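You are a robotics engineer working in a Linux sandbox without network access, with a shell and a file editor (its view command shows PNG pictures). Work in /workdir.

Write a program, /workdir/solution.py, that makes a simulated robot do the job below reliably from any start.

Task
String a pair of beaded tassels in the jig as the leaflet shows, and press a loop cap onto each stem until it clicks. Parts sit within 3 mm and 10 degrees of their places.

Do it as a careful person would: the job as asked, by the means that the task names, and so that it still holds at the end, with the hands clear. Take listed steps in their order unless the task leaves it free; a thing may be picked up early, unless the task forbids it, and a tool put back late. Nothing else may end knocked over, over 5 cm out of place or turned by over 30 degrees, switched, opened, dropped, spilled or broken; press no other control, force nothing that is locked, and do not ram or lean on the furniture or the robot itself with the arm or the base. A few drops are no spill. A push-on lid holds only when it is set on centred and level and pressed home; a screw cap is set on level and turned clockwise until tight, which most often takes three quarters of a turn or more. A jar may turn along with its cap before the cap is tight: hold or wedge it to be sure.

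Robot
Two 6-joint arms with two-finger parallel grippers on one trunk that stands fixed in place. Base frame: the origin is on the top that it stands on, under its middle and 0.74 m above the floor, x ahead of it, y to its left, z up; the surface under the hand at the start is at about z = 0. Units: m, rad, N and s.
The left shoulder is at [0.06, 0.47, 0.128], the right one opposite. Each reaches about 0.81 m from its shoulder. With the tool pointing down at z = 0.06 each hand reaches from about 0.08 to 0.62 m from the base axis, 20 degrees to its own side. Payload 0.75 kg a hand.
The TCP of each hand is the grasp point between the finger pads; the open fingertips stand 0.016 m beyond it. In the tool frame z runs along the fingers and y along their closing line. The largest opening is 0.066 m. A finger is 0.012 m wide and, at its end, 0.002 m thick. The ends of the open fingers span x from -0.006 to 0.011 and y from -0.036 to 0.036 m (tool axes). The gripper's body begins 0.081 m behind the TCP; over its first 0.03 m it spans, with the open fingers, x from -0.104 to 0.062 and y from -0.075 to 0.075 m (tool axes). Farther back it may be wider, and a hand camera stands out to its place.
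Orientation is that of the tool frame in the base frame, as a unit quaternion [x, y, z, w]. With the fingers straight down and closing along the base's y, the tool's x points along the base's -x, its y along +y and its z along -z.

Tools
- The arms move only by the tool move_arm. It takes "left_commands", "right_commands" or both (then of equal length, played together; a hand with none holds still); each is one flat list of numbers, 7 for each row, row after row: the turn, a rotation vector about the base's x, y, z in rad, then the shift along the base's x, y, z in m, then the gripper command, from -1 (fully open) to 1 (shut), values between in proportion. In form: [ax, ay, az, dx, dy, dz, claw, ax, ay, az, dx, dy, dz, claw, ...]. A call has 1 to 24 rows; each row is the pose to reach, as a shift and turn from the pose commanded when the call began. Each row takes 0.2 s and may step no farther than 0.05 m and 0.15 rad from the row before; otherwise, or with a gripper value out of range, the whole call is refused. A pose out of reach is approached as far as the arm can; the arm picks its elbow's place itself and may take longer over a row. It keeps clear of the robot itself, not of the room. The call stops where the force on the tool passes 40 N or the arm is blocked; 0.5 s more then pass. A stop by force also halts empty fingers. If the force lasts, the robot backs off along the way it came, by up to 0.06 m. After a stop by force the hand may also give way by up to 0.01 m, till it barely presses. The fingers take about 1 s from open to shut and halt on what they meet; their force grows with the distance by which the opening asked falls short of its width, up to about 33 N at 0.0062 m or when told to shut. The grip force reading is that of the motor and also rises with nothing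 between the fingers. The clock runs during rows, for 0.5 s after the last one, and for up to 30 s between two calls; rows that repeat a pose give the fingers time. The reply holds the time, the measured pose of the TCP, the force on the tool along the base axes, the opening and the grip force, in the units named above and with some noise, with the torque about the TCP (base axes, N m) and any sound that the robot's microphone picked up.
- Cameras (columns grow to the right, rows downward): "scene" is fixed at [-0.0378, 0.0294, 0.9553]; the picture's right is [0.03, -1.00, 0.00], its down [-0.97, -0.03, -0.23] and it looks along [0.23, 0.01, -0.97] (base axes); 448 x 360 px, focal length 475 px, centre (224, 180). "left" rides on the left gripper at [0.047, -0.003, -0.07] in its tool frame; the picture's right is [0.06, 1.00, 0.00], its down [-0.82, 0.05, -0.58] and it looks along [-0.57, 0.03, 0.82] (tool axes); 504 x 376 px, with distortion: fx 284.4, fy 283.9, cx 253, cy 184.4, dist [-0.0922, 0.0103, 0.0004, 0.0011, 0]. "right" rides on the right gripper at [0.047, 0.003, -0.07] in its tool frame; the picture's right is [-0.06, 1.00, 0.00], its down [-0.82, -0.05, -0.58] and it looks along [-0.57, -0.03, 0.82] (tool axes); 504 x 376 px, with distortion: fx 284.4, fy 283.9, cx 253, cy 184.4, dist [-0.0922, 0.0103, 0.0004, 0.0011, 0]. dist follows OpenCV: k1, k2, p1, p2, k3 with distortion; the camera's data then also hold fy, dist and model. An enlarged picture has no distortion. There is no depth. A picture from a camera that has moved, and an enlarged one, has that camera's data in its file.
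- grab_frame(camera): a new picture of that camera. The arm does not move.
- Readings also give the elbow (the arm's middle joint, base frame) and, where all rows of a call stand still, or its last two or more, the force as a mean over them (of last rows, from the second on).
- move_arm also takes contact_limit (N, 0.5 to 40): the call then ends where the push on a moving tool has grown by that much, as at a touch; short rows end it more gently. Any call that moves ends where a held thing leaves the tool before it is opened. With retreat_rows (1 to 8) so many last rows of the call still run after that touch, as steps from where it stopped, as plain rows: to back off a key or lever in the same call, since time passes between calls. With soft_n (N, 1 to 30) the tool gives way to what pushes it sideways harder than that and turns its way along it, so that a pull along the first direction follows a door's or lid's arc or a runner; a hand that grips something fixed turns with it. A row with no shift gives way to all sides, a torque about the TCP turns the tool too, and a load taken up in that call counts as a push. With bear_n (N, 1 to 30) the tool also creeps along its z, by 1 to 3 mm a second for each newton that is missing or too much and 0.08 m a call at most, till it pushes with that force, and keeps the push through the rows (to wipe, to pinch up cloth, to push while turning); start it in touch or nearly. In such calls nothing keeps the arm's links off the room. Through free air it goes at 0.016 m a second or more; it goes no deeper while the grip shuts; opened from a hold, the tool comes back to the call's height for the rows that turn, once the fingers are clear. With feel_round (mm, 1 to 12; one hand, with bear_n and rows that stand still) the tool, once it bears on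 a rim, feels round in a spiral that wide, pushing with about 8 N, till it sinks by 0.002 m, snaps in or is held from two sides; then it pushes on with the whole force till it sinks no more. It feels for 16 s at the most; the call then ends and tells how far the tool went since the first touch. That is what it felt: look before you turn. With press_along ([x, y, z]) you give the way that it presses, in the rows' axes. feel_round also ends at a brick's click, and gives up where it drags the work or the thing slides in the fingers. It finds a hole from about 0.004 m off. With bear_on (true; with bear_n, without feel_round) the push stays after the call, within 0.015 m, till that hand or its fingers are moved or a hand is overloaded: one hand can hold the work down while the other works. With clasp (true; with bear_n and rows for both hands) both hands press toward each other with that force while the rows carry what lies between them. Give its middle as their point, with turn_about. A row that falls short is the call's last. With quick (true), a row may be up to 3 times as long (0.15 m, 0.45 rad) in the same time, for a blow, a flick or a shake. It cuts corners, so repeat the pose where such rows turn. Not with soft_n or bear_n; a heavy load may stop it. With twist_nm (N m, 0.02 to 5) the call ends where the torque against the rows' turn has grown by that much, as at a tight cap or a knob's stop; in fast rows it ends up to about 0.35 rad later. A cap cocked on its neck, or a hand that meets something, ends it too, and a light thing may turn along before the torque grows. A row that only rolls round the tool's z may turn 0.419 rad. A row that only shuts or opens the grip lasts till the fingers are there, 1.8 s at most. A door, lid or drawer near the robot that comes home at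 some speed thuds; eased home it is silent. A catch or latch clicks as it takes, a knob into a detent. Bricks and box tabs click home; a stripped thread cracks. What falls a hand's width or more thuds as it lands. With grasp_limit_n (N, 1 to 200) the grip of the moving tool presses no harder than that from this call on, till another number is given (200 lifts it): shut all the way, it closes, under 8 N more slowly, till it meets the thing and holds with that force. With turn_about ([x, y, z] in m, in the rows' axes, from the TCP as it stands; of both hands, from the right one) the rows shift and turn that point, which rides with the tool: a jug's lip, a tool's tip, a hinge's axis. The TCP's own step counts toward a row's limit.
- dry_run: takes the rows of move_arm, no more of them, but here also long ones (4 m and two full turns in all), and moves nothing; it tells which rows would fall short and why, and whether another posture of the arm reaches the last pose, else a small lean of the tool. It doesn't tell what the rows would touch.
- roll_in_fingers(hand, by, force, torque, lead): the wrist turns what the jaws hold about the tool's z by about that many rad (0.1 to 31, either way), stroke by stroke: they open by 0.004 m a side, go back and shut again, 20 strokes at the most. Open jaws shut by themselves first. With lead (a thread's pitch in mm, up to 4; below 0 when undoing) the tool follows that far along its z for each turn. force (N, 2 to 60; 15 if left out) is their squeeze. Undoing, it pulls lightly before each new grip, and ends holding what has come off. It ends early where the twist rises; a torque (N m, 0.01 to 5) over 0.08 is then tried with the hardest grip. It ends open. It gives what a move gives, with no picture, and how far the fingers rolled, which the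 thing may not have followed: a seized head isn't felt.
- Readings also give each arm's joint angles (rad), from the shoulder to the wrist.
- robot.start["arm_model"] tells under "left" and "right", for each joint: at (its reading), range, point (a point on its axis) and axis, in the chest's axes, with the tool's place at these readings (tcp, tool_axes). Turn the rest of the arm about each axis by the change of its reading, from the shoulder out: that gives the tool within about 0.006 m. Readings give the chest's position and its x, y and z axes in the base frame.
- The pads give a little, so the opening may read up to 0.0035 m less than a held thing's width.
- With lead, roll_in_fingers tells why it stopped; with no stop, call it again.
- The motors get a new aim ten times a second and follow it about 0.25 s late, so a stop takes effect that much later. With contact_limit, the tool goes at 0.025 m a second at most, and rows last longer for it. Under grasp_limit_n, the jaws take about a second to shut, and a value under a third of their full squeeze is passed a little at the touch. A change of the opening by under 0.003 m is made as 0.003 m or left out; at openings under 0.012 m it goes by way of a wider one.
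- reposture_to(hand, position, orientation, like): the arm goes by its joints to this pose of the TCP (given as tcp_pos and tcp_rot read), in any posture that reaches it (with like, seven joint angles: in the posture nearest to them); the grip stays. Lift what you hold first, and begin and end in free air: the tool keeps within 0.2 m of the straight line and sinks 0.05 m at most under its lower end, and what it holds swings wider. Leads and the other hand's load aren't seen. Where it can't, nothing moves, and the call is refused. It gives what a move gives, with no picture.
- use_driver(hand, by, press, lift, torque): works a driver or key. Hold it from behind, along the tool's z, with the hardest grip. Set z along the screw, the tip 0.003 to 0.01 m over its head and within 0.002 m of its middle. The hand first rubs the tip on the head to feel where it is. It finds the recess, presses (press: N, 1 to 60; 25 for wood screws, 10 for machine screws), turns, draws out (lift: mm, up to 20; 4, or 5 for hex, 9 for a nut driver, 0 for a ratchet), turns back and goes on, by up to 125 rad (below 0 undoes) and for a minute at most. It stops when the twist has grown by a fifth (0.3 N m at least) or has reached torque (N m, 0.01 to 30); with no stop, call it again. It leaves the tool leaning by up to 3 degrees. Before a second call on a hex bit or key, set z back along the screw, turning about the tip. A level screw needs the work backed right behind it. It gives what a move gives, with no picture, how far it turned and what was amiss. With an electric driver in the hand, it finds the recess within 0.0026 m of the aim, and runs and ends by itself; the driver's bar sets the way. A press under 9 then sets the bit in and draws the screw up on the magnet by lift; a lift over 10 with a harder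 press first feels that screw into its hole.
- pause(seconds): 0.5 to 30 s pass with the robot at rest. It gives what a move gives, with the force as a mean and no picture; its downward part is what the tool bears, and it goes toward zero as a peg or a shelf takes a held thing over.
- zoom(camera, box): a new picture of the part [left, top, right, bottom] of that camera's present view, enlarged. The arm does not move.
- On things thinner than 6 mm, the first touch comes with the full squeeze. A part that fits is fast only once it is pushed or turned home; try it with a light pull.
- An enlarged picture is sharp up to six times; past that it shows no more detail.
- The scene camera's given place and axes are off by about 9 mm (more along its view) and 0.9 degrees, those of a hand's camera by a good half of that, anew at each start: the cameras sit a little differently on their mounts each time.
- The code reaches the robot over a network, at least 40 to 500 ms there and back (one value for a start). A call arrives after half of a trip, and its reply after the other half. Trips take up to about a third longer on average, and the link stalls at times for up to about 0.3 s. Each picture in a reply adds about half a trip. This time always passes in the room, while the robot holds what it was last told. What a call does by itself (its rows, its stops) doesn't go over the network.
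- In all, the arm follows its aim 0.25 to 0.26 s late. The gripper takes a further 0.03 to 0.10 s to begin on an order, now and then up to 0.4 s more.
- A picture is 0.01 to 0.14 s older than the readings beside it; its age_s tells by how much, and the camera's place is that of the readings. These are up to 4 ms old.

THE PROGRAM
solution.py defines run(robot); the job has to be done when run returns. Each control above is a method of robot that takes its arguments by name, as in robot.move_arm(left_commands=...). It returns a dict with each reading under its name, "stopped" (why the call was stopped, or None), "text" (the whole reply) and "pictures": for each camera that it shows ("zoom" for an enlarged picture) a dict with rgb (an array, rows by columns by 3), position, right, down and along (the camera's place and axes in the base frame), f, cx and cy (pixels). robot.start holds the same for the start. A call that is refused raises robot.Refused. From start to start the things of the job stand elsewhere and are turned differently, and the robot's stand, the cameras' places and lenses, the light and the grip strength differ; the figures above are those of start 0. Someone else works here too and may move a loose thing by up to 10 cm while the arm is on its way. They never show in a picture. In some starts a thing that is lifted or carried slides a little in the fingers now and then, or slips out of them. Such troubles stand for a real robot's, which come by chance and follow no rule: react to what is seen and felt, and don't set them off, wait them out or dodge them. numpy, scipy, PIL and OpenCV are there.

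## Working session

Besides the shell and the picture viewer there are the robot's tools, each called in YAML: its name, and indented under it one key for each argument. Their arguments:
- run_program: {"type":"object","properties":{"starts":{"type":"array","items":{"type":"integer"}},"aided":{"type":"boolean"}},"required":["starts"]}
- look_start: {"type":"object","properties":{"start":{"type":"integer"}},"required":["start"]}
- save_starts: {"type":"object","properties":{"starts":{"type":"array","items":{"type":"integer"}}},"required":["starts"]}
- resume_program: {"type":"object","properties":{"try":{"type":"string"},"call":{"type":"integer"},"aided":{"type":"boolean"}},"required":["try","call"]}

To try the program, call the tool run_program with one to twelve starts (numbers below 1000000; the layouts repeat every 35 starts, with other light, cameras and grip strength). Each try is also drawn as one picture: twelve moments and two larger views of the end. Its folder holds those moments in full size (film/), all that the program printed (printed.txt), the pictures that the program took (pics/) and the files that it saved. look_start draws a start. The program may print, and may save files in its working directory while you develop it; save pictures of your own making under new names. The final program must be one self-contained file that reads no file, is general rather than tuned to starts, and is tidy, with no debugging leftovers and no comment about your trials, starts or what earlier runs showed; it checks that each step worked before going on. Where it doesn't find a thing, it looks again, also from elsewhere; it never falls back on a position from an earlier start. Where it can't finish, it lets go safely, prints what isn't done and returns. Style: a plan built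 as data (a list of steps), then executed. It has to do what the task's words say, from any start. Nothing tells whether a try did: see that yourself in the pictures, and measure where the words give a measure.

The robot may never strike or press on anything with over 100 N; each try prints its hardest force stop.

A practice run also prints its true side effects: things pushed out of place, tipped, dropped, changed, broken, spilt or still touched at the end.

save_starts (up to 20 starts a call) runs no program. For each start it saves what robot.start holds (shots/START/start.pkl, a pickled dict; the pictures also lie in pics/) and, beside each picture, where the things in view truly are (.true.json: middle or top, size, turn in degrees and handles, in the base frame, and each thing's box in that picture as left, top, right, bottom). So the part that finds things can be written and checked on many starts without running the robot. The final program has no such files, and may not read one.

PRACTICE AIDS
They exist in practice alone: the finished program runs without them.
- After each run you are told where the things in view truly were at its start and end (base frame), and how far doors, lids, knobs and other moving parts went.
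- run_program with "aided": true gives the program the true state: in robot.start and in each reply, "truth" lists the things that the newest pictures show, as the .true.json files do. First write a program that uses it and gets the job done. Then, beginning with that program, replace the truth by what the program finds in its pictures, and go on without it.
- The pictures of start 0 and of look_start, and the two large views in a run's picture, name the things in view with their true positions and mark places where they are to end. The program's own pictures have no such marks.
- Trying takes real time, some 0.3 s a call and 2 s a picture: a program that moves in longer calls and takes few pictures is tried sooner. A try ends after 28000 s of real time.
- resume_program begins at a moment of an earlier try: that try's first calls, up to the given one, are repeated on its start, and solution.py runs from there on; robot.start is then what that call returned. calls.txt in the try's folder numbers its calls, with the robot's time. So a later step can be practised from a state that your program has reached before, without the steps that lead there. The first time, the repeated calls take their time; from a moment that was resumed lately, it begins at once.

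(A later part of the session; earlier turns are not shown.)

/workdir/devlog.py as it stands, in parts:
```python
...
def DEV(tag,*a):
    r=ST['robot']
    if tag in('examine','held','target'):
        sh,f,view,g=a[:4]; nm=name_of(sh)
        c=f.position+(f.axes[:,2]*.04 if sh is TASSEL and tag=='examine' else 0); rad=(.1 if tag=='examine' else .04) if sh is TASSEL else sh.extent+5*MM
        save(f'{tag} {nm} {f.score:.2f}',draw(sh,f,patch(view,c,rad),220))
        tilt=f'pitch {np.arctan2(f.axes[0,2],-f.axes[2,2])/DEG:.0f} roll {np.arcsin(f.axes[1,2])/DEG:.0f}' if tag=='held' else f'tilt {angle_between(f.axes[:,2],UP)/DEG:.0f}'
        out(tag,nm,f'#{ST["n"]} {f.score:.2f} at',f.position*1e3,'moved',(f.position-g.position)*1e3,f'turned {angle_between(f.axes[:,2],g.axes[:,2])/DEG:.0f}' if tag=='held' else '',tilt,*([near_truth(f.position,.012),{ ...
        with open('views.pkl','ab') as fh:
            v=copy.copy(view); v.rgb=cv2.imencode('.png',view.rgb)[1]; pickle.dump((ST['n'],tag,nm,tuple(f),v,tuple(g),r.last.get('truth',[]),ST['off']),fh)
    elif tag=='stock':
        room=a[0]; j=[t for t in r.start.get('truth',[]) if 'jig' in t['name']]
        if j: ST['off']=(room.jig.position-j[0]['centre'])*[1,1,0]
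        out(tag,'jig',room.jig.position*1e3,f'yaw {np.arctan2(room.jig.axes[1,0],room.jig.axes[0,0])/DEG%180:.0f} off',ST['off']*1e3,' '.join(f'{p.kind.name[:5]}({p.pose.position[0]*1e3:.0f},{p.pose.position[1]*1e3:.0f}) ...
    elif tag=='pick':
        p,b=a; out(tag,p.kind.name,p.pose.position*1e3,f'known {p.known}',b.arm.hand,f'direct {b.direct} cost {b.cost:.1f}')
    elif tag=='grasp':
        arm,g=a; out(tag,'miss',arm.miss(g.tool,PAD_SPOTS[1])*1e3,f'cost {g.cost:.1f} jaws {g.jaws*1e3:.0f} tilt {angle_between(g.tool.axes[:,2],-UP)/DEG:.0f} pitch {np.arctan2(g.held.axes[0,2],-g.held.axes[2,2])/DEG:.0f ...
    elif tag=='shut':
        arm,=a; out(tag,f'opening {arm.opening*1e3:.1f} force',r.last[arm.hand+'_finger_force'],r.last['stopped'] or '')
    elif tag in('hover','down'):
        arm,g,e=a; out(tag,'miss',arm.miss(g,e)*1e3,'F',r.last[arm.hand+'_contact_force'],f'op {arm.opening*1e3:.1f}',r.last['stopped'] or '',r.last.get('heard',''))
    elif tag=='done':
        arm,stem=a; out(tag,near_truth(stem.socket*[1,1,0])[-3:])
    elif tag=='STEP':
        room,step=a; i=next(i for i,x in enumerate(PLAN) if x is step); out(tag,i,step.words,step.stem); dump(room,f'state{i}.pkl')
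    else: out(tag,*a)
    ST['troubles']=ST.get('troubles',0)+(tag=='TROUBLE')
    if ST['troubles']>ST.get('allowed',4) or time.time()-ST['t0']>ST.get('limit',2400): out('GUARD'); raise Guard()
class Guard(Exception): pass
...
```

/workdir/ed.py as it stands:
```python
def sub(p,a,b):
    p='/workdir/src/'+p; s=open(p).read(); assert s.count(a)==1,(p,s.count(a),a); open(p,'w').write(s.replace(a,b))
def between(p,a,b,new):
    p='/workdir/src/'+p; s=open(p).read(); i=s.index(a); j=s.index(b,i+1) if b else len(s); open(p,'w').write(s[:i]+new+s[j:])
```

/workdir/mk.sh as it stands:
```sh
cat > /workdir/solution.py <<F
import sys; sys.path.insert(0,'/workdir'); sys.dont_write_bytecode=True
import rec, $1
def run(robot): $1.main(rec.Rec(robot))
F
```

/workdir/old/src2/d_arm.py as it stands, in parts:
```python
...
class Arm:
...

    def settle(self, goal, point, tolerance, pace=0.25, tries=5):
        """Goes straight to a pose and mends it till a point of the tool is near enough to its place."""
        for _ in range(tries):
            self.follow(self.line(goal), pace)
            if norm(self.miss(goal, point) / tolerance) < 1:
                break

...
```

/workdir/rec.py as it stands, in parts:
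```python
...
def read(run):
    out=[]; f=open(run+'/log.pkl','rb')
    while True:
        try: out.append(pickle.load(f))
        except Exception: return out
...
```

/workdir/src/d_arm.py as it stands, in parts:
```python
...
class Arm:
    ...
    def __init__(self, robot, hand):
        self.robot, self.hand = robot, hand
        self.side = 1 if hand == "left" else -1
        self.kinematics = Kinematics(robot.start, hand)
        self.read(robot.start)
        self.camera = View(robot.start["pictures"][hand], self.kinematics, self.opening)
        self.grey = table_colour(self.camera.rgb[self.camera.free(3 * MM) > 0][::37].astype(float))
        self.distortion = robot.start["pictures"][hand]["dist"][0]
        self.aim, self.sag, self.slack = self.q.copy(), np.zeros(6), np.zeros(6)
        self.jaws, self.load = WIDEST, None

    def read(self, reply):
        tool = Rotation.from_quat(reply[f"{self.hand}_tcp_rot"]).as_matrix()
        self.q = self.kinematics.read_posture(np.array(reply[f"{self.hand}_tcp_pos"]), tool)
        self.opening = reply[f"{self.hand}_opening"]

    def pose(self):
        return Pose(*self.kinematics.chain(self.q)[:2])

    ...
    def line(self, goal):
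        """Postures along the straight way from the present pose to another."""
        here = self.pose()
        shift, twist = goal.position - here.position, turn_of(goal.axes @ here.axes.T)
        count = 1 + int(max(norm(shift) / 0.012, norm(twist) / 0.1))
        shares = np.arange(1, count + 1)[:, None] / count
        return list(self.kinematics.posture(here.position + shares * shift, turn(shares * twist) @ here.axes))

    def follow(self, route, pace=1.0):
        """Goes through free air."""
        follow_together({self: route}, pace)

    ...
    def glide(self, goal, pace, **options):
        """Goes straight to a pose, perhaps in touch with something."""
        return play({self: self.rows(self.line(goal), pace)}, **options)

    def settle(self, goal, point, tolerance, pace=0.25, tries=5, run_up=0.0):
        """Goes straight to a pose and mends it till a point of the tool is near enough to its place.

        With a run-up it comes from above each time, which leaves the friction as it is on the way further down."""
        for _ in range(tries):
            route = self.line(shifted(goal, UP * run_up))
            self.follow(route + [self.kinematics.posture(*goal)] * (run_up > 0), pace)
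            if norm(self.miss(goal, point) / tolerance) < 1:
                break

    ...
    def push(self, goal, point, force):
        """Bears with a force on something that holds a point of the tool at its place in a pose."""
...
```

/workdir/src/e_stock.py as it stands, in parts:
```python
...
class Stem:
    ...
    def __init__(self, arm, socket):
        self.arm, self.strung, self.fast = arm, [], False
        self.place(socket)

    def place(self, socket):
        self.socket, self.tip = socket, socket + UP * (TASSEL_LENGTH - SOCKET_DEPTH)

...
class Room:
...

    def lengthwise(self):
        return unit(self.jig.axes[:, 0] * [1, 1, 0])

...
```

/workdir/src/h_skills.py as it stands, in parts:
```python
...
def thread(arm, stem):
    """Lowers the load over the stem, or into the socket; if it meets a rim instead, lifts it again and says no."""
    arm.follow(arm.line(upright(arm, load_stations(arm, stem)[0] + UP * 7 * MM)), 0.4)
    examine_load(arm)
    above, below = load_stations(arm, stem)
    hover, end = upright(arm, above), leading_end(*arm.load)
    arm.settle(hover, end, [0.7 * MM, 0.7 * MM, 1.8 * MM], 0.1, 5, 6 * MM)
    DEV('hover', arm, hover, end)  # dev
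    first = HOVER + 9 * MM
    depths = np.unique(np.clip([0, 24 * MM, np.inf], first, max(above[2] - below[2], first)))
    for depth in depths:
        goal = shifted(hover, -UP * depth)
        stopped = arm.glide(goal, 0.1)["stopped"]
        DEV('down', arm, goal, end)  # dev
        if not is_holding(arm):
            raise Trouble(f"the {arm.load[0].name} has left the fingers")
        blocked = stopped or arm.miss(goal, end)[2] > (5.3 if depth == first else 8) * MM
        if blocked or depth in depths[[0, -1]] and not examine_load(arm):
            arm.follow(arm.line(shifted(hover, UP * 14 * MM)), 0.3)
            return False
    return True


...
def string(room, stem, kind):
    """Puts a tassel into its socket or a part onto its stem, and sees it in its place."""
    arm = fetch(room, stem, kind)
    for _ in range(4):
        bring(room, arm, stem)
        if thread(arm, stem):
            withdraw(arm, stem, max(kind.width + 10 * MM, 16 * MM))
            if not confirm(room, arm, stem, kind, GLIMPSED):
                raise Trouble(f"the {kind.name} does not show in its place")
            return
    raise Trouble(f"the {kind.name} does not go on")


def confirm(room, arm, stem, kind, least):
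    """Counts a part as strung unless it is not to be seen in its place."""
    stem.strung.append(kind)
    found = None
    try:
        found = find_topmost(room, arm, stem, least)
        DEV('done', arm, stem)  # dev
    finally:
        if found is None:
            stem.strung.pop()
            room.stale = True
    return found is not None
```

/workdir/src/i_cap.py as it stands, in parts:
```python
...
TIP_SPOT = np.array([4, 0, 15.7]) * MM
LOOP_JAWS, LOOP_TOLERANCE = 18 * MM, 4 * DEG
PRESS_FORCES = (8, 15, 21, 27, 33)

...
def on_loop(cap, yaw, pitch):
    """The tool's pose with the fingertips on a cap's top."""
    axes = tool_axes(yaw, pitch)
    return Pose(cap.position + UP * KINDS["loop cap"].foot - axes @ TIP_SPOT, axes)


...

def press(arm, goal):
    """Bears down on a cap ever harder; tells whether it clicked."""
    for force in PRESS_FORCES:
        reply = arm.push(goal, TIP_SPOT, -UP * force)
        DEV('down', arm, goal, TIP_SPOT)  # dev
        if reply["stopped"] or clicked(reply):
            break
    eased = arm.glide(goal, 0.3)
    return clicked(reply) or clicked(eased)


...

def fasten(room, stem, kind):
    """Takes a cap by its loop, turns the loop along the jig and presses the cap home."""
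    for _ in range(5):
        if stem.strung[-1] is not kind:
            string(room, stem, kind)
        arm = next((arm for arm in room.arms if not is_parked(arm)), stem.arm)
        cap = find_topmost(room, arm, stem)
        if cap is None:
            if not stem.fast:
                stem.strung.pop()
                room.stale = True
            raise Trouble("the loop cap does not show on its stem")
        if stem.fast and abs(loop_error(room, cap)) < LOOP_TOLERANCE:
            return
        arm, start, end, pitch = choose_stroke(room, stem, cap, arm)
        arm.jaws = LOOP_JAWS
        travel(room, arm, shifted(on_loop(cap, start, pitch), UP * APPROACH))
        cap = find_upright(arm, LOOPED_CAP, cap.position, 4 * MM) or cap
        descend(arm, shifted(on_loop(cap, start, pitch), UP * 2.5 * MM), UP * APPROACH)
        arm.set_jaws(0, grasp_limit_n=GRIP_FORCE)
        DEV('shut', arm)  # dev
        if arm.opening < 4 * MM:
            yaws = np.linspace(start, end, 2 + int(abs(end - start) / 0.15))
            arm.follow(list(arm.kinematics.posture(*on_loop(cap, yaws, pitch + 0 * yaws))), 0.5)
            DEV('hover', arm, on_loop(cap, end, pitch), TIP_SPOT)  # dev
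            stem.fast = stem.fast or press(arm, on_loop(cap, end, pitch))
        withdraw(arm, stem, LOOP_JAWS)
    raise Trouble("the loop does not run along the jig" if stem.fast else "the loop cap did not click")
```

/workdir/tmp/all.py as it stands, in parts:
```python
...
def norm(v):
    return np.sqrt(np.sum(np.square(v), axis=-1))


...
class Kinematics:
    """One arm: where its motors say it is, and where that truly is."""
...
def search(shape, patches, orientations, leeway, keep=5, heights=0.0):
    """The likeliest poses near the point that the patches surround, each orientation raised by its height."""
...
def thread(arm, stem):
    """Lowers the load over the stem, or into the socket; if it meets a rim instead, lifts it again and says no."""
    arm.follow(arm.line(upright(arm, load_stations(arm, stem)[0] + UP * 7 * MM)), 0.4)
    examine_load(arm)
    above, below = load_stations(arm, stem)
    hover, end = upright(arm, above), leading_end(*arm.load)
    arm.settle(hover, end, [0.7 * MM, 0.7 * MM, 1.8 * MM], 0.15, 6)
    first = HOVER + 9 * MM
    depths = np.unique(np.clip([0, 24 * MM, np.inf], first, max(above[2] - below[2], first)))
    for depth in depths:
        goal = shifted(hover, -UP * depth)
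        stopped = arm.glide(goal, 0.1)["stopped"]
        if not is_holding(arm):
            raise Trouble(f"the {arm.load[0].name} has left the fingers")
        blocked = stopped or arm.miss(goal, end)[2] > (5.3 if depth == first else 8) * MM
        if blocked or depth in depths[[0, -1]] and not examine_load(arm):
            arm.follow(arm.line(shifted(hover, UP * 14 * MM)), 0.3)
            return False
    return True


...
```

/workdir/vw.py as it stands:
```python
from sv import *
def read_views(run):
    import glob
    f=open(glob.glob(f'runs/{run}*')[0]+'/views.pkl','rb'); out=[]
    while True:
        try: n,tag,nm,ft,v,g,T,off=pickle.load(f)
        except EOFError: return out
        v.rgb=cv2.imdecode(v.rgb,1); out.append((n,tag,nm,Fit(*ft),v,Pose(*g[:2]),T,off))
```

```bash
cd /workdir; cat > tmp/t.py <<'E'
import rec,glob,sys
for run in ('014_start19','017_start0','018_start1','018_start3'):
    L=rec.read('runs/'+run); print('==',run,len(L)); last=None; k=0
    for i,(name,kw,r) in enumerate(L):
        T=r.get('truth',[])
        caps=[(t['centre'],t.get('turn',t.get('turned')),t['tilt']) for t in T if 'loop' in t['name'] and t['centre'][2]>.17 and t['centre'][2]<.186]
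        h=r.get('heard')
        if i==0: print([ (t['name'],t.get('turn')) for t in T if 'jig' in t['name']], [t for t in T if 'loop' in t['name']][:1])
        if (h or caps!=last and caps) and k<22: k+=1; print(i,name,h or '',caps,[(t['centre'],t.get('turn'),t['tilt']) for t in T if 'pink tassel' in t['name']])
        elif h: print(i,h)
        last=caps
E
PYTHONPATH=.:$PYTHONPATH python3 tmp/t.py | cut -c1-260
```

```text
== 014_start19 214
[('tassel jig', None)] [{'name': 'brass loop cap', 'centre': [0.197, 0.199, 0.02], 'size': [0.013, 0.013, 0.024], 'yaw': 90.0, 'tilt': 0, 'foot_top_z': [0.008, 0.032]}]
189 move_arm  [([0.294, 0.069, 0.185], None, 1)] [([0.293, 0.069, 0.096], None, 0), ([0.309, -0.231, 0.09], None, 0)]
190 move_arm  [([0.293, 0.069, 0.183], None, 1)] [([0.293, 0.069, 0.096], None, 0), ([0.309, -0.231, 0.09], None, 0)]
192 move_arm  [([0.293, 0.068, 0.183], None, 1)] [([0.293, 0.069, 0.096], None, 0), ([0.309, -0.231, 0.09], None, 0)]
194 move_arm  [([0.293, 0.069, 0.183], None, 1)] [([0.293, 0.069, 0.096], None, 0), ([0.309, -0.231, 0.09], None, 0)]
196 move_arm  [([0.293, 0.068, 0.183], None, 2)] [([0.293, 0.069, 0.096], None, 0), ([0.309, -0.231, 0.09], None, 0)]
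197 move_arm  [([0.294, 0.068, 0.183], None, 2)] [([0.293, 0.069, 0.096], None, 0), ([0.309, -0.231, 0.09], None, 0)]
198 move_arm  [([0.294, 0.068, 0.182], None, 2)] [([0.293, 0.069, 0.096], None, 1), ([0.309, -0.231, 0.09], None, 0)]
200 move_arm snap [([0.294, 0.068, 0.181], None, 2)] [([0.294, 0.068, 0.096], None, 1), ([0.309, -0.231, 0.09], None, 0)]
201 move_arm  [([0.295, 0.067, 0.181], None, 2)] [([0.294, 0.068, 0.096], None, 1), ([0.309, -0.231, 0.09], None, 0)]
202 move_arm  [([0.295, 0.066, 0.181], None, 2)] [([0.295, 0.067, 0.096], None, 1), ([0.309, -0.231, 0.09], None, 0)]
204 move_arm  [([0.295, 0.067, 0.181], None, 2)] [([0.294, 0.068, 0.096], None, 1), ([0.309, -0.231, 0.09], None, 0)]
206 move_arm  [([0.294, 0.067, 0.181], None, 3)] [([0.294, 0.068, 0.096], None, 1), ([0.309, -0.231, 0.09], None, 0)]
208 move_arm  [([0.295, 0.066, 0.181], None, 2)] [([0.294, 0.067, 0.096], None, 1), ([0.309, -0.231, 0.09], None, 0)]
209 move_arm  [([0.295, 0.066, 0.182], None, 2)] [([0.294, 0.067, 0.096], None, 1), ([0.309, -0.231, 0.09], None, 0)]
210 zoom  [([0.294, 0.066, 0.182], None, 2)] [([0.294, 0.067, 0.096], None, 1), ([0.309, -0.231, 0.09], None, 0)]
211 move_arm  [([0.294, 0.069, 0.182], None, 0)] [([0.294, 0.069, 0.096], None, 0), ([0.309, -0.231, 0.09], None, 0)]
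212 move_arm  [([0.293, 0.069, 0.182], None, 0)] [([0.293, 0.069, 0.096], None, 0), ([0.309, -0.231, 0.09], None, 0)]
== 017_start0 80
[('tassel jig', None)] [{'name': 'brass loop cap', 'centre': [0.131, 0.203, 0.007], 'size': [0.013, 0.013, 0.024], 'yaw': 16.0, 'tilt': 90, 'foot_top_z': [-0.002, 0.015]}]
37 move_arm snap [] [([0.186, -0.013, 0.096], None, 0), ([0.284, -0.02, 0.096], None, 0)]
61 move_arm  [([0.187, -0.013, 0.183], None, 1)] [([0.186, -0.013, 0.096], None, 1), ([0.285, -0.02, 0.096], None, 0)]
63 move_arm  [([0.186, -0.013, 0.183], None, 0)] [([0.186, -0.013, 0.096], None, 0), ([0.285, -0.02, 0.096], None, 0)]
73 move_arm  [([0.186, -0.014, 0.183], None, 1)] [([0.186, -0.013, 0.096], None, 0), ([0.285, -0.02, 0.096], None, 0)]
74 move_arm snap [([0.187, -0.013, 0.181], None, 0)] [([0.186, -0.013, 0.096], None, 1), ([0.285, -0.02, 0.096], None, 0)]
75 move_arm  [([0.187, -0.013, 0.182], None, 0)] [([0.186, -0.013, 0.096], None, 0), ([0.285, -0.02, 0.096], None, 0)]
76 move_arm  [([0.186, -0.013, 0.182], None, 0)] [([0.186, -0.013, 0.096], None, 0), ([0.285, -0.02, 0.096], None, 0)]
== 018_start1 753
[('tassel jig', None)] [{'name': 'brass loop cap', 'centre': [0.214, 0.178, 0.015], 'size': [0.013, 0.013, 0.024], 'yaw': 69.0, 'tilt': 90, 'foot_top_z': [0.008, 0.021]}]
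457 move_arm  [([0.207, -0.02, 0.185], None, 1)] [([0.263, 0.063, 0.096], None, 0), ([0.207, -0.021, 0.096], None, 0)]
459 move_arm  [([0.207, -0.022, 0.183], None, 0)] [([0.263, 0.063, 0.096], None, 0), ([0.207, -0.021, 0.096], None, 0)]
461 move_arm snap [([0.207, -0.021, 0.183], None, 0)] [([0.263, 0.063, 0.096], None, 0), ([0.207, -0.021, 0.096], None, 0)]
471 move_arm  [([0.208, -0.021, 0.183], None, 0)] [([0.263, 0.063, 0.096], None, 0), ([0.208, -0.021, 0.096], None, 0)]
472 move_arm  [([0.208, -0.019, 0.183], None, 1)] [([0.263, 0.063, 0.096], None, 0), ([0.207, -0.02, 0.096], None, 1)]
473 move_arm  [([0.207, -0.022, 0.183], None, 0)] [([0.263, 0.063, 0.096], None, 0), ([0.207, -0.021, 0.096], None, 1)]
475 move_arm  [([0.207, -0.021, 0.183], None, 0)] [([0.263, 0.063, 0.096], None, 0), ([0.207, -0.021, 0.096], None, 0)]
478 move_arm  [([0.202, -0.018, 0.183], None, 2)] [([0.263, 0.063, 0.096], None, 0), ([0.204, -0.019, 0.096], None, 2)]
479 move_arm  [([0.207, -0.021, 0.183], None, 0)] [([0.263, 0.063, 0.096], None, 0), ([0.207, -0.021, 0.096], None, 0)]
485 move_arm  [([0.208, -0.022, 0.183], None, 0)] [([0.263, 0.063, 0.096], None, 0), ([0.207, -0.021, 0.096], None, 0)]
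486 move_arm  [([0.208, -0.02, 0.183], None, 0)] [([0.263, 0.063, 0.096], None, 0), ([0.208, -0.02, 0.096], None, 0)]
487 move_arm  [([0.208, -0.021, 0.183], None, 0)] [([0.263, 0.063, 0.096], None, 0), ([0.208, -0.02, 0.096], None, 0)]
492 move_arm  [([0.208, -0.021, 0.183], None, 0)] [([0.263, 0.063, 0.096], None, 0), ([0.207, -0.02, 0.096], None, 0)]
501 move_arm  [([0.207, -0.02, 0.183], None, 0)] [([0.263, 0.063, 0.096], None, 0), ([0.207, -0.02, 0.096], None, 0)]
502 move_arm  [([0.207, -0.021, 0.183], None, 0)] [([0.263, 0.063, 0.096], None, 0), ([0.207, -0.02, 0.096], None, 0)]
503 move_arm  [([0.207, -0.022, 0.183], None, 0)] [([0.263, 0.063, 0.096], None, 0), ([0.207, -0.021, 0.096], None, 0)]
504 move_arm  [([0.207, -0.022, 0.183], None, 1)] [([0.263, 0.063, 0.096], None, 0), ([0.207, -0.021, 0.096], None, 1)]
507 move_arm  [([0.206, -0.021, 0.183], None, 0)] [([0.263, 0.063, 0.096], None, 0), ([0.207, -0.02, 0.096], None, 0)]
508 move_arm  [([0.211, -0.023, 0.183], None, 1)] [([0.263, 0.063, 0.096], None, 0), ([0.209, -0.021, 0.096], None, 1)]
509 move_arm  [([0.207, -0.021, 0.183], None, 0)] [([0.263, 0.063, 0.096], None, 0), ([0.207, -0.02, 0.096], None, 0)]
517 move_arm  [([0.208, -0.021, 0.183], None, 0)] [([0.263, 0.063, 0.096], None, 0), ([0.208, -0.02, 0.096], None, 0)]
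518 move_arm  [([0.207, -0.019, 0.183], None, 0)] [([0.263, 0.063, 0.096], None, 0), ([0.207, -0.019, 0.096], None, 1)]
== 018_start3 810
[('tassel jig', None)] [{'name': 'brass loop cap', 'centre': [0.234, 0.147, 0.015], 'size': [0.013, 0.013, 0.024], 'yaw': 96.0, 'tilt': 90, 'foot_top_z': [0.008, 0.021]}]
455 move_arm snap [] [([0.182, 0.012, 0.096], None, 0), ([0.279, -0.016, 0.096], None, 0)]
483 move_arm  [([0.183, 0.011, 0.183], None, 1)] [([0.183, 0.012, 0.096], None, 0), ([0.279, -0.016, 0.096], None, 0)]
485 move_arm snap [([0.183, 0.012, 0.183], None, 0)] [([0.182, 0.012, 0.096], None, 0), ([0.279, -0.016, 0.096], None, 0)]
494 move_arm  [([0.183, 0.015, 0.183], None, 1)] [([0.182, 0.013, 0.096], None, 1), ([0.279, -0.016, 0.096], None, 0)]
495 move_arm  [([0.182, 0.014, 0.183], None, 1)] [([0.181, 0.013, 0.096], None, 1), ([0.279, -0.016, 0.096], None, 0)]
496 move_arm  [([0.182, 0.013, 0.183], None, 1)] [([0.181, 0.013, 0.096], None, 1), ([0.279, -0.016, 0.096], None, 0)]
497 move_arm  [([0.181, 0.014, 0.183], None, 1)] [([0.181, 0.013, 0.096], None, 1), ([0.279, -0.016, 0.096], None, 0)]
498 move_arm  [([0.182, 0.013, 0.183], None, 1)] [([0.181, 0.013, 0.096], None, 1), ([0.279, -0.016, 0.096], None, 0)]
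499 move_arm  [([0.181, 0.015, 0.183], None, 1)] [([0.181, 0.013, 0.096], None, 1), ([0.279, -0.016, 0.096], None, 0)]
500 move_arm  [([0.182, 0.011, 0.183], None, 0)] [([0.181, 0.012, 0.096], None, 0), ([0.279, -0.016, 0.096], None, 0)]
510 move_arm  [([0.183, 0.011, 0.183], None, 0)] [([0.182, 0.011, 0.096], None, 0), ([0.279, -0.016, 0.096], None, 0)]
511 move_arm  [([0.184, 0.012, 0.183], None, 0)] [([0.183, 0.012, 0.096], None, 1), ([0.279, -0.016, 0.096], None, 0)]
514 move_arm  [([0.184, 0.01, 0.183], None, 1)] [([0.183, 0.011, 0.096], None, 1), ([0.279, -0.016, 0.096], None, 0)]
515 move_arm  [([0.183, 0.011, 0.183], None, 0)] [([0.182, 0.012, 0.096], None, 0), ([0.279, -0.016, 0.096], None, 0)]
525 move_arm  [([0.183, 0.01, 0.183], None, 0)] [([0.183, 0.011, 0.096], None, 0), ([0.279, -0.016, 0.096], None, 0)]
526 move_arm  [([0.183, 0.012, 0.183], None, 0)] [([0.183, 0.012, 0.096], None, 0), ([0.279, -0.016, 0.096], None, 0)]
527 move_arm  [([0.183, 0.013, 0.183], None, 0)] [([0.183, 0.012, 0.096], None, 0), ([0.279, -0.016, 0.096], None, 0)]
530 move_arm  [([0.183, 0.012, 0.185], None, 0)] [([0.183, 0.012, 0.098], None, 0), ([0.279, -0.016, 0.096], None, 0)]
531 move_arm  [([0.183, 0.011, 0.183], None, 0)] [([0.182, 0.012, 0.096], None, 0), ([0.279, -0.016, 0.096], None, 0)]
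538 move_arm  [([0.183, 0.012, 0.183], None, 0)] [([0.183, 0.012, 0.096], None, 0), ([0.279, -0.016, 0.096], None, 0)]
539 move_arm  [([0.183, 0.011, 0.183], None, 0)] [([0.183, 0.011, 0.096], None, 0), ([0.279, -0.016, 0.096], None, 0)]
540 move_arm  [([0.183, 0.012, 0.183], None, 0)] [([0.183, 0.012, 0.096], None, 0), ([0.279, -0.016, 0.096], None, 0)]
```

```bash
cd /workdir; cat > tmp/t.py <<'E'
import rec,glob,sys
L=rec.read('runs/018_start1')
for i in (459,460,461): print(i,L[i][0],[k for k in L[i][2]],L[i][2].get('heard'),L[i][2]['text'][-400:]); print()
import collections
for run in sorted(glob.glob('runs/01[4-8]*')):
    print(run,collections.Counter(str(r.get('heard')) for n,k,r in rec.read(run)))
E
PYTHONPATH=.:$PYTHONPATH python3 tmp/t.py | cut -c1-900
```

```text
459 move_arm ['stopped', 'text', 'clock', 'left_tcp_pos', 'left_tcp_rot', 'left_contact_force', 'left_wrist_torque', 'left_opening', 'left_finger_force', 'left_joint angles', 'left_elbow', 'right_tcp_pos', 'right_tcp_rot', 'right_contact_force', 'right_wrist_torque', 'right_opening', 'right_finger_force', 'right_joint angles', 'right_elbow', "right joints allow a turn about the tool's z of", 'chest position', 'chest axes', 'truth', 'pictures'] None ght_contact_force: [5.3, 16.5, 7.0]
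right_wrist_torque: [-0.25, 0.19, 0.02]
right_opening: 0.0121
right_finger_force: 24.9
right_joint angles: [1.243, 0.41, 0.0, 1.124, -0.037, 1.621, 1.723]
right_elbow: [0.1161, -0.3051, 0.3792]
right joints allow a turn about the tool's z of: [1.222, -4.712]
chest position: [0.0001, -0.0001, 0.1278]
chest axes: [[1.0, 0.0, 0.0], [0.0, 1.0, 0.0], [0.0, 0.0, 1.0]]

460 zoom ['stopped', 'text', '2.49 times; it has an f, cx and cy of its own', 'truth', 'pictures'] None 2.49 times; it has an f, cx and cy of its own

461 move_arm ['stopped', 'text', 'clock', 'left_tcp_pos', 'left_tcp_rot', 'left_contact_force', 'left_mean force', 'left_wrist_torque', 'left_opening', 'left_finger_force', 'left_joint angles', 'left_elbow', 'right_tcp_pos', 'right_tcp_rot', 'right_contact_force', 'right_mean force', 'right_wrist_torque', 'right_opening', 'right_finger_force', 'right_joint angles', 'right_elbow', "right joints allow a turn about the tool's z of", 'chest position', 'chest axes', 'heard', 'truth', 'pictures'] snap  force: [4.2, 12.42, 3.67]
right_wrist_torque: [0.07, 0.06, 0.02]
right_opening: 0.0231
right_finger_force: 0.1
right_joint angles: [1.243, 0.408, 0.0, 1.126, -0.044, 1.62, 1.723]
right_elbow: [0.116, -0.3051, 0.3799]
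right joints allow a turn about the tool's z of: [1.222, -4.712]
chest position: [0.0001, -0.0001, 0.1278]
chest axes: [[1.0, 0.0, 0.0], [0.0, 1.0, 0.0], [0.0, 0.0, 1.0]]
heard: snap

runs/014_start19 Counter({'None': 213, 'snap': 1})
runs/015_start1 Counter({'None': 1354})
runs/016_start0 Counter({'None': 777})
runs/017_start0 Counter({'None': 78, 'snap': 2})
runs/018_start1 Counter({'None': 752, 'snap': 1})
runs/018_start3 Counter({'None': 808, 'snap': 2})
```

```bash
cd /workdir; cat > tmp/e.py <<'E'
from ed import *
sub('d_arm.py',"""        self.kinematics = Kinematics(robot.start, hand)
        self.read""","""        self.kinematics, self.clicks = Kinematics(robot.start, hand), []
        self.read""")
sub('d_arm.py',"""    def read(self, reply):
""","""    def read(self, reply):
        \"\"\"Takes in the readings, and notes where the hand is if a click was heard.\"\"\"
""")
sub('d_arm.py',"""        self.opening = reply[f"{self.hand}_opening"]
""","""        self.opening = reply[f"{self.hand}_opening"]
        if any(sound in str(reply.get("heard")) for sound in ("snap", "click")):
            self.clicks.append(self.pose().position)
""")
sub('e_stock.py',"self.arm, self.strung, self.fast = arm, [], False","self.arm, self.strung = arm, []")
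sub('e_stock.py',"""    def lengthwise(self):""","""    def has_clicked(self, stem):
        return any(norm(place - stem.tip) < 45 * MM for arm in self.arms for place in arm.clicks)

    def lengthwise(self):""")
between('i_cap.py','def press(','def fasten(','''def press(room, arm, stem, goal):
    """Bears down on a cap ever harder till it clicks, and eases off."""
    for force in PRESS_FORCES:
        if room.has_clicked(stem) or arm.push(goal, TIP_SPOT, -UP * force)["stopped"]:
            break
        DEV('down', arm, goal, TIP_SPOT)  # dev
    arm.glide(goal, 0.3)


''')
sub('i_cap.py',"PRESS_FORCES = (8, 15, 21, 27, 33)","PRESS_FORCES = (8, 14, 19, 23, 26)")
sub('i_cap.py',"if not stem.fast:","if not room.has_clicked(stem):")
sub('i_cap.py',"if stem.fast and abs","if room.has_clicked(stem) and abs")
sub('i_cap.py',"            stem.fast = stem.fast or press(arm, on_loop(cap, end, pitch))\n","""            if not room.has_clicked(stem):
                press(room, arm, stem, on_loop(cap, end, pitch))
""")
sub('i_cap.py','if stem.fast else "the loop cap','if room.has_clicked(stem) else "the loop cap')
sub('i_cap.py','    for _ in range(5):\n','    for _ in range(4):\n')
sub('h_skills.py',"""        if found is None:
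            stem.strung.pop()
            room.stale = True
    return found is not None""","""        placed = found is not None or kind.shape is CAP and room.has_clicked(stem)
        if not placed:
            stem.strung.pop()
            room.stale = True
    return placed""")
E
PYTHONPATH=. python3 tmp/e.py; grep -n "fast\b" src/*.py; sed -i "s/ST.get('limit',2400)/ST.get('limit',2200)/; s/ST.get('allowed',4)/ST.get('allowed',3)/" devlog.py; for r in runs/018*; do grep -E "hover miss" $r/dev.txt | head -17| cut -c1-100; done
```

```text
[57 104s 160r] hover miss [-0.4  0.4  0.6] F [0.6, -1.7, 2.9] op 1.3  
[85 149s 214r] hover miss [-0.3  0.2 -1.6] F [4.9, 16.4, 3.4] op 1.1  
[118 208s 302r] hover miss [-0.3  0.  -0. ] F [-0.5, 2.8, 5.0] op 23.5  
[143 254s 369r] hover miss [-0.   0.3  0.3] F [2.3, -7.1, 4.3] op 23.3  
[171 298s 432r] hover miss [0.6 0.3 1.1] F [0.6, -3.1, 4.6] op 24.2  
[201 347s 501r] hover miss [ 0.5 -0.5 -2.2] F [3.6, 11.8, 4.8] op 24.6  
[230 391s 568r] hover miss [-0.2  0.2 -3.3] F [6.2, 18.7, 5.6] op 16.7  
[261 446s 637r] hover miss [-0.1 -0.4 -1. ] F [-0.2, -2.4, 2.8] op 16.7  
[289 492s 701r] hover miss [-0.7 -1.2 -0.1] F [5.3, -9.0, 3.7] op 18.7  
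[317 538s 769r] hover miss [ 0.2 -0.2 -0.3] F [3.2, 1.3, 4.4] op 18.7  
[343 576s 833r] hover miss [-0.3  0.2  1.4] F [3.1, 9.2, 4.9] op 16.7  
[375 629s 911r] hover miss [-1.2  0.   0.8] F [2.5, -4.9, 3.8] op 16.9  
[403 670s 984r] hover miss [ 1.4  0.9 -0.8] F [4.0, -9.5, 3.2] op 15.6  
[432 720s 1052r] hover miss [-0.  -0.2  0.8] F [-0.4, -0.1, 3.5] op 15.6  
[458 765s 1126r] hover miss [0.4 0.7 0.4] F [6.0, 18.5, 5.8] op 12.1  
[472 787s 1193r] hover miss [0.8 1.7 3.6] F [4.4, 13.1, 11.1] op 0.9  
[486 804s 1275r] hover miss [0.6 0.7 1.8] F [4.2, 12.3, 13.6] op 0.9  
[59 102s 145r] hover miss [-0.2 -1.5  1.8] F [2.1, -7.3, 4.0] op 1.3  
[87 147s 199r] hover miss [-0.2 -1.  -3.5] F [7.0, 17.6, 3.3] op 1.3  
[118 201s 278r] hover miss [ 0.4 -0.1  1.3] F [6.2, 10.1, 2.9] op 23.4  
[145 244s 343r] hover miss [0.2 0.4 1.1] F [1.5, -9.3, 4.2] op 23.4  
[171 282s 402r] hover miss [-0.4 -0.4  1.9] F [1.8, -6.2, 2.7] op 24.8  
[201 329s 469r] hover miss [0.2 0.5 0.9] F [7.1, 14.1, 2.9] op 24.4  
[224 362s 520r] hover miss [-0.   0.4  0.2] F [10.3, 19.8, 5.8] op 16.8  
[252 404s 580r] hover miss [-1.9  0.3 -2.7] F [4.4, -15.7, 5.4] op 17.2  
[276 440s 625r] hover miss [-0.1  0.4  0.4] F [1.0, -5.4, 4.9] op 18.5  
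[305 486s 693r] hover miss [-0.2  0.5 -0. ] F [7.0, 19.8, 6.6] op 18.5  
[332 527s 760r] hover miss [-0.3 -0.3 -0.4] F [0.1, 2.1, 5.1] op 16.8  
[360 568s 818r] hover miss [0.5 0.1 0.5] F [4.1, -17.0, 4.7] op 16.8  
[384 602s 872r] hover miss [ 0.2 -0.6 -0.6] F [3.3, -10.6, 4.7] op 15.5  
[412 648s 944r] hover miss [-0.3  0.3  1.4] F [1.5, 0.6, 4.8] op 15.5  
[441 698s 1020r] hover miss [ 0.1  0.7 -0.6] F [-1.7, -1.9, 2.9] op 12.2  
[454 717s 1070r] hover miss [0.7 1.1 2.9] F [1.1, -0.5, 2.4] op 0.7  
[482 768s 1150r] hover miss [-0.1  0.7 -0.9] F [0.4, -0.7, 4.6] op 11.9  
```

```bash
cd /workdir; for r in runs/016* runs/018*; do python3 - $r <<'P'
import sys,re,numpy as np
L=open(sys.argv[1]+'/dev.txt').read().splitlines(); R=[]
for i,l in enumerate(L):
    if 'hover miss' in l and 'held' in L[i-1] and 'down' in L[i+1]:
        g=lambda s:np.array([float(x) for x in re.search(r'miss \[(.*?)\]',s).group(1).split()]); n=lambda s:int(s[1:].split()[0])
        R.append([n(l)-n(L[i-1]),np.hypot(*g(l)[:2]),np.hypot(*g(L[i+1])[:2])])
R=np.array(R); np.set_printoptions(precision=1,linewidth=200); print(R.T,R.mean(0))
P
done; cat t_tip.py | head -30
```

```text
[[2.  4.  1.  2.  5.  3.  3.  6.  1.  2.  1.  1.  4.  1.  2. ]
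 [0.1 0.1 0.5 0.6 0.2 0.1 0.5 0.8 0.6 0.3 0.3 0.6 0.4 0.5 0.4]
 [0.1 0.1 0.2 0.8 0.3 0.7 1.3 0.3 0.6 0.6 1.4 4.8 1.4 0.6 0.6]] [2.5 0.4 0.9]
[[2.  5.  3.  2.  5.  5.  5.  3.  5.  2.  3.  5.  5.  3.  5. ]
 [0.6 0.4 0.3 0.3 0.7 0.7 0.3 0.4 1.4 0.3 0.4 1.2 1.7 0.2 0.8]
 [0.9 0.4 0.7 0.4 0.8 0.4 0.5 1.9 0.2 0.7 0.6 0.8 1.1 1.3 0.9]] [3.9 0.6 0.8]
[[5.  5.  5.  5.  5.  5.  1.  5.  2.  5.  1.  3.  3.  2.  5.  5. ]
 [1.5 1.  0.4 0.4 0.6 0.5 0.4 1.9 0.4 0.5 0.4 0.5 0.6 0.4 0.7 0.7]
 [1.3 0.6 0.4 1.  1.3 0.6 1.  0.2 0.2 0.6 1.4 0.5 0.9 0.9 0.3 0.9]] [3.9 0.7 0.8]
"""per threading: true (part - stack) offset implied by the estimates"""
from vw import *
import sys,glob,re
V=read_views(sys.argv[1]); txt=open(glob.glob(f'runs/{sys.argv[1]}*')[0]+'/dev.txt').read().split('\n')
tip=None; byn={x[0]:x for x in V}
for i,l in enumerate(txt):
    if 'crossing' in l: tip=np.array(re.search(r'crossing \[(.*?)\]',l)[1].split(),float)/1e3
    if 'hover miss' in l and '#' in txt[i-1]:
        n,tag,nm,f,v,g,T,off=byn[int(re.search(r'#(\d+)',txt[i-1])[1])]
        tcp,tool=v.kinematics.chain(v.q)[:2]; ax=tool@f.axes[:,2]; p=tcp+tool@f.position+(ax*.051 if nm=='tassel' else 0)
        t=min(T,key=lambda t:norm(np.array(t['centre'])+off-p)); e=np.array(t['centre'])+off-p
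        below=[np.array(s['centre'])+off for s in T if s is not t and norm((np.array(s['centre'])+off-tip)[:2])<.005 and s['centre'][2]<.17]
        et=(np.mean(below,0)-tip)[:2]*1e3 if below else np.zeros(2)
        print(n,nm,f'pitch {np.arctan2(f.axes[0,2],-f.axes[2,2])/DEG:.0f}','part err',(e*1e3).round(1),'tilt',t['tilt'],'tip err',et.round(1),len(below),'net',(e[:2]*1e3-et).round(1),l.split('miss')[1][:18],txt[i+1].split('miss')[1][:18])
```

```bash
cd /workdir; cat > tmp/e.py <<'E'
from ed import *
between('d_arm.py','    def settle(','            if norm(self.miss','''    def settle(self, goal, point, tolerance, pace=0.25, tries=5):
        """Goes straight to a pose and mends it till a point of the tool is near enough to its place."""
        for _ in range(tries):
            self.follow(self.line(goal), pace)
''')
sub('h_skills.py',"1.8 * MM], 0.1, 5, 6 * MM)","1.8 * MM], 0.15, 6)")
E
PYTHONPATH=. python3 tmp/e.py; sh mk.sh full
```

```text
(no output)
```

run_program:
  starts: [6,12,17,21]
  aided: true

```text
start 6: the program ran to its end; ended at 663 s after 454 calls; force stops 3, the hardest at 50 N; side effects: none; picture: runs/019_start6/film.png
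truly, at the start (base frame, m): tassel jig middle [0.266, 0.025, 0.021], turned -163.0 degrees; pink tassel middle [0.309, 0.311, 0.09], turned 90.0 degrees; brass bell cap middle [0.253, 0.311, 0.016], turned 90.0 degrees; pink silk ball middle [0.309, 0.255, 0.02], turned 90.0 degrees; stone spacer middle [0.123, 0.278, 0.005], turned 158.0 degrees; green drum bead middle [0.192, 0.354, 0.01], turned 178.0 degrees; stone spacer middle [0.333, 0.217, 0.013], turned -16.0 degrees; pearl bead middle [0.248, 0.264, 0.015], turned -150.0 degrees; pink tassel middle [0.309, -0.231, 0.09], turned 90.0 degrees; brass bell cap middle [0.175, -0.244, 0.016], turned -164.0 degrees; pink silk ball middle [0.197, -0.175, 0.02], turned 90.0 degrees; stone spacer middle [0.209, -0.083, 0.009], turned 4.0 degrees; green drum bead middle [0.309, -0.175, 0.019], turned 90.0 degrees; stone spacer middle [0.334, -0.087, 0.009], turned -99.0 degrees; pearl bead middle [0.142, -0.114, 0.007], turned 6.0 degrees; brass loop cap middle [0.21, 0.235, 0.015], turned 103.0 degrees
truly, at the end (base frame, m): tassel jig middle [0.266, 0.02, 0.021], turned -158.0 degrees; pink tassel middle [0.313, 0.038, 0.096], turned 81.0 degrees; brass bell cap middle [0.313, 0.038, 0.084], turned 73.0 degrees; pink silk ball middle [0.313, 0.038, 0.104], turned 61.0 degrees; stone spacer middle [0.123, 0.278, 0.005], turned 158.0 degrees; green drum bead middle [0.318, 0.146, 0.01], turned -73.0 degrees; stone spacer middle [0.313, 0.038, 0.12], turned -24.0 degrees; pearl bead middle [0.248, 0.264, 0.015], turned -150.0 degrees; pink tassel middle [0.22, 0.001, 0.096], turned 105.0 degrees; brass bell cap middle [0.22, 0.001, 0.084], turned -137.0 degrees; pink silk ball middle [0.22, 0.001, 0.104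], turned 150.0 degrees; stone spacer middle [0.22, 0.001, 0.12], turned -109.0 degrees; green drum bead middle [0.312, -0.174, 0.019], turned 90.0 degrees; stone spacer middle [0.335, -0.086, 0.009], turned -96.0 degrees; pearl bead middle [0.142, -0.114, 0.007], turned 6.0 degrees; brass loop cap middle [0.211, 0.236, 0.015], turned 38.0 degrees
Trouble on the right stem: the tassel does not lie in the fingers as it should.
Trouble on the left stem: the arm was stopped: stopped in row 11 (left hand): the force on the tool passed its limit at 40 N (the readings are from after the stop); the commanded pose is now the measured one.
Trouble on the left stem: the arm was stopped: stopped in row 3 (right hand): the force on the tool passed its limit at 50 N (the readings are from after the stop); the commanded pose is now the measured one.
Trouble on the left stem: the arm was stopped: stopped in row 8 (left hand): the force on the tool passed its limit at 40 N (the readings are from after the stop); the commanded pose is now the measured one.
GUARD

start 12: the program ran to its end; ended at 1019 s after 538 calls; force stops 0; side effects: none; picture: runs/019_start12/film.png
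truly, at the start (base frame, m): tassel jig middle [0.299, 0.013, 0.021], turned -143.0 degrees; pink tassel middle [0.359, 0.261, 0.09], turned 90.0 degrees; brass bell cap middle [0.311, 0.276, 0.016], turned 7.0 degrees; pink silk ball middle [0.359, 0.205, 0.02], turned 90.0 degrees; stone spacer middle [0.247, 0.205, 0.013], turned 90.0 degrees; green drum bead middle [0.257, 0.067, 0.01], turned -138.0 degrees; stone spacer middle [0.359, 0.149, 0.013], turned 90.0 degrees; pearl bead middle [0.176, 0.23, 0.007], turned 4.0 degrees; pink tassel middle [0.359, -0.281, 0.09], turned 90.0 degrees; brass bell cap middle [0.303, -0.281, 0.016], turned 90.0 degrees; pink silk ball middle [0.238, -0.127, 0.012], turned -11.0 degrees; stone spacer middle [0.301, -0.132, 0.005], turned -150.0 degrees; green drum bead middle [0.241, -0.324, 0.01], turned 0.0 degrees; stone spacer middle [0.359, -0.169, 0.013], turned 90.0 degrees; pearl bead middle [0.406, -0.234, 0.008], turned -85.0 degrees; brass loop cap middle [0.299, 0.099, 0.006], turned -81.0 degrees
truly, at the end (base frame, m): tassel jig middle [0.299, 0.013, 0.021], turned -143.0 degrees; pink tassel middle [0.338, 0.043, 0.096], turned 57.0 degrees; brass bell cap middle [0.339, 0.042, 0.084], turned -54.0 degrees; pink silk ball middle [0.338, 0.042, 0.103], turned -59.0 degrees; stone spacer middle [0.338, 0.042, 0.119], turned 65.0 degrees; green drum bead middle [0.338, 0.042, 0.135], turned -91.0 degrees; stone spacer middle [0.339, 0.042, 0.15], turned 53.0 degrees; pearl bead middle [0.339, 0.042, 0.162], turned -26.0 degrees; pink tassel middle [0.259, -0.017, 0.096], turned -147.0 degrees; brass bell cap middle [0.259, -0.016, 0.084], turned -154.0 degrees; pink silk ball middle [0.259, -0.017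, 0.103], turned 93.0 degrees; stone spacer middle [0.259, -0.017, 0.15], turned -38.0 degrees; green drum bead middle [0.259, -0.016, 0.135], turned 170.0 degrees; stone spacer middle [0.259, -0.016, 0.119], turned -173.0 degrees; pearl bead middle [0.259, -0.016, 0.162], turned -69.0 degrees; brass loop cap middle [0.338, 0.043, 0.183], turned -142.0 degrees
Trouble on the right stem: the tassel does not lie in the fingers as it should.
Trouble on the right stem: the tassel does not lie in the fingers as it should.
Both tassels are strung and both caps have clicked.

start 17: the program ran to its end; ended at 1205 s after 633 calls; force stops 0; side effects: none; picture: runs/019_start17/film.png
truly, at the start (base frame, m): tassel jig middle [0.206, -0.021, 0.021], turned 33.0 degrees; pink tassel middle [0.309, 0.261, 0.09], turned 90.0 degrees; brass bell cap middle [0.253, 0.261, 0.016], turned 90.0 degrees; pink silk ball middle [0.309, 0.205, 0.02], turned 90.0 degrees; stone spacer middle [0.215, 0.241, 0.013], turned -70.0 degrees; green drum bead middle [0.258, 0.098, 0.011], turned -11.0 degrees; stone spacer middle [0.313, 0.11, 0.005], turned -173.0 degrees; pearl bead middle [0.097, 0.204, 0.007], turned -22.0 degrees; pink tassel middle [0.309, -0.281, 0.09], turned 90.0 degrees; brass bell cap middle [0.253, -0.281, 0.016], turned 90.0 degrees; pink silk ball middle [0.219, -0.232, 0.02], turned 150.0 degrees; stone spacer middle [0.291, -0.222, 0.013], turned 128.0 degrees; green drum bead middle [0.395, -0.235, 0.01], turned 73.0 degrees; stone spacer middle [0.323, -0.133, 0.005], turned 96.0 degrees; pearl bead middle [0.171, -0.184, 0.015], turned 71.0 degrees; brass loop cap middle [0.165, 0.159, 0.011], turned -169.0 degrees
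truly, at the end (base frame, m): tassel jig middle [0.206, -0.021, 0.021], turned 33.0 degrees; pink tassel middle [0.248, 0.006, 0.096], turned 75.0 degrees; brass bell cap middle [0.249, 0.006, 0.084], turned 76.0 degrees; pink silk ball middle [0.248, 0.007, 0.103], turned 61.0 degrees; stone spacer middle [0.247, 0.007, 0.119], turned -69.0 degrees; green drum bead middle [0.248, 0.007, 0.135], turned -10.0 degrees; stone spacer middle [0.247, 0.006, 0.15], turned 154.0 degrees; pearl bead middle [0.248, 0.006, 0.162], turned -9.0 degrees; pink tassel middle [0.164, -0.047, 0.096], turned 169.0 degrees; brass bell cap middle [0.163, -0.047, 0.084], turned 140.0 degrees; pink silk ball middle [0.164, -0.048, 0.103], turned -148.0 degrees; stone spacer middle [0.164, -0.047, 0.119], turned 157.0 degrees; green drum bead middle [0.164, -0.048, 0.135], turned 54.0 degrees; stone spacer middle [0.164, -0.047, 0.15], turned 129.0 degrees; pearl bead middle [0.164, -0.048, 0.162], turned 63.0 degrees; brass loop cap middle [0.248, 0.006, 0.182], turned -147.0 degrees
Trouble on the right stem: the stem or its socket is not to be seen.
Both tassels are strung and both caps have clicked.

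start 21: the program ran to its end; ended at 711 s after 475 calls; force stops 0; side effects: none; picture: runs/019_start21/film.png
truly, at the start (base frame, m): tassel jig middle [0.186, 0.035, 0.021], turned -146.0 degrees; pink tassel middle [0.309, 0.311, 0.09], turned 90.0 degrees; brass bell cap middle [0.253, 0.311, 0.016], turned 90.0 degrees; pink silk ball middle [0.309, 0.255, 0.02], turned 90.0 degrees; green drum bead middle [0.268, 0.246, 0.019], turned -168.0 degrees; stone spacer middle [0.316, 0.162, 0.009], turned -2.0 degrees; pearl bead middle [0.162, 0.3, 0.007], turned -148.0 degrees; pink tassel middle [0.309, -0.231, 0.09], turned 90.0 degrees; brass bell cap middle [0.252, -0.256, 0.016], turned 131.0 degrees; pink silk ball middle [0.225, -0.177, 0.02], turned 25.0 degrees; stone spacer middle [0.197, -0.119, 0.013], turned 90.0 degrees; green drum bead middle [0.309, -0.175, 0.019], turned 90.0 degrees; stone spacer middle [0.325, -0.087, 0.009], turned 54.0 degrees; pearl bead middle [0.193, -0.25, 0.015], turned -67.0 degrees; brass loop cap middle [0.304, 0.215, 0.015], turned 38.0 degrees; brass loop cap middle [0.203, -0.081, 0.007], turned -115.0 degrees
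truly, at the end (base frame, m): tassel jig middle [0.186, 0.035, 0.021], turned -146.0 degrees; pink tassel middle [0.228, 0.063, 0.096], turned 60.0 degrees; brass bell cap middle [0.228, 0.062, 0.084], turned 57.0 degrees; pink silk ball middle [0.228, 0.063, 0.103], turned 57.0 degrees; stone spacer middle [0.228, 0.063, 0.15], turned 95.0 degrees; green drum bead middle [0.227, 0.063, 0.135], turned -180.0 degrees; stone spacer middle [0.227, 0.063, 0.119], turned -72.0 degrees; pearl bead middle [0.228, 0.063, 0.162], turned -166.0 degrees; pink tassel middle [0.144, 0.007, 0.096], turned 18.0 degrees; brass bell cap middle [0.144, 0.007, 0.084], turned 157.0 degrees; pink silk ball middle [0.144, 0.007, 0.103], turned -68.0 degrees; stone spacer middle [0.144, 0.007, 0.119], turned 58.0 degrees; green drum bead middle [0.144, 0.007, 0.135], turned 121.0 degrees; stone spacer middle [0.144, 0.006, 0.15], turned 85.0 degrees; pearl bead middle [0.144, 0.006, 0.162], turned -67.0 degrees; brass loop cap middle [0.228, 0.063, 0.182], turned -146.0 degrees
Both tassels are strung and both caps have clicked.
```

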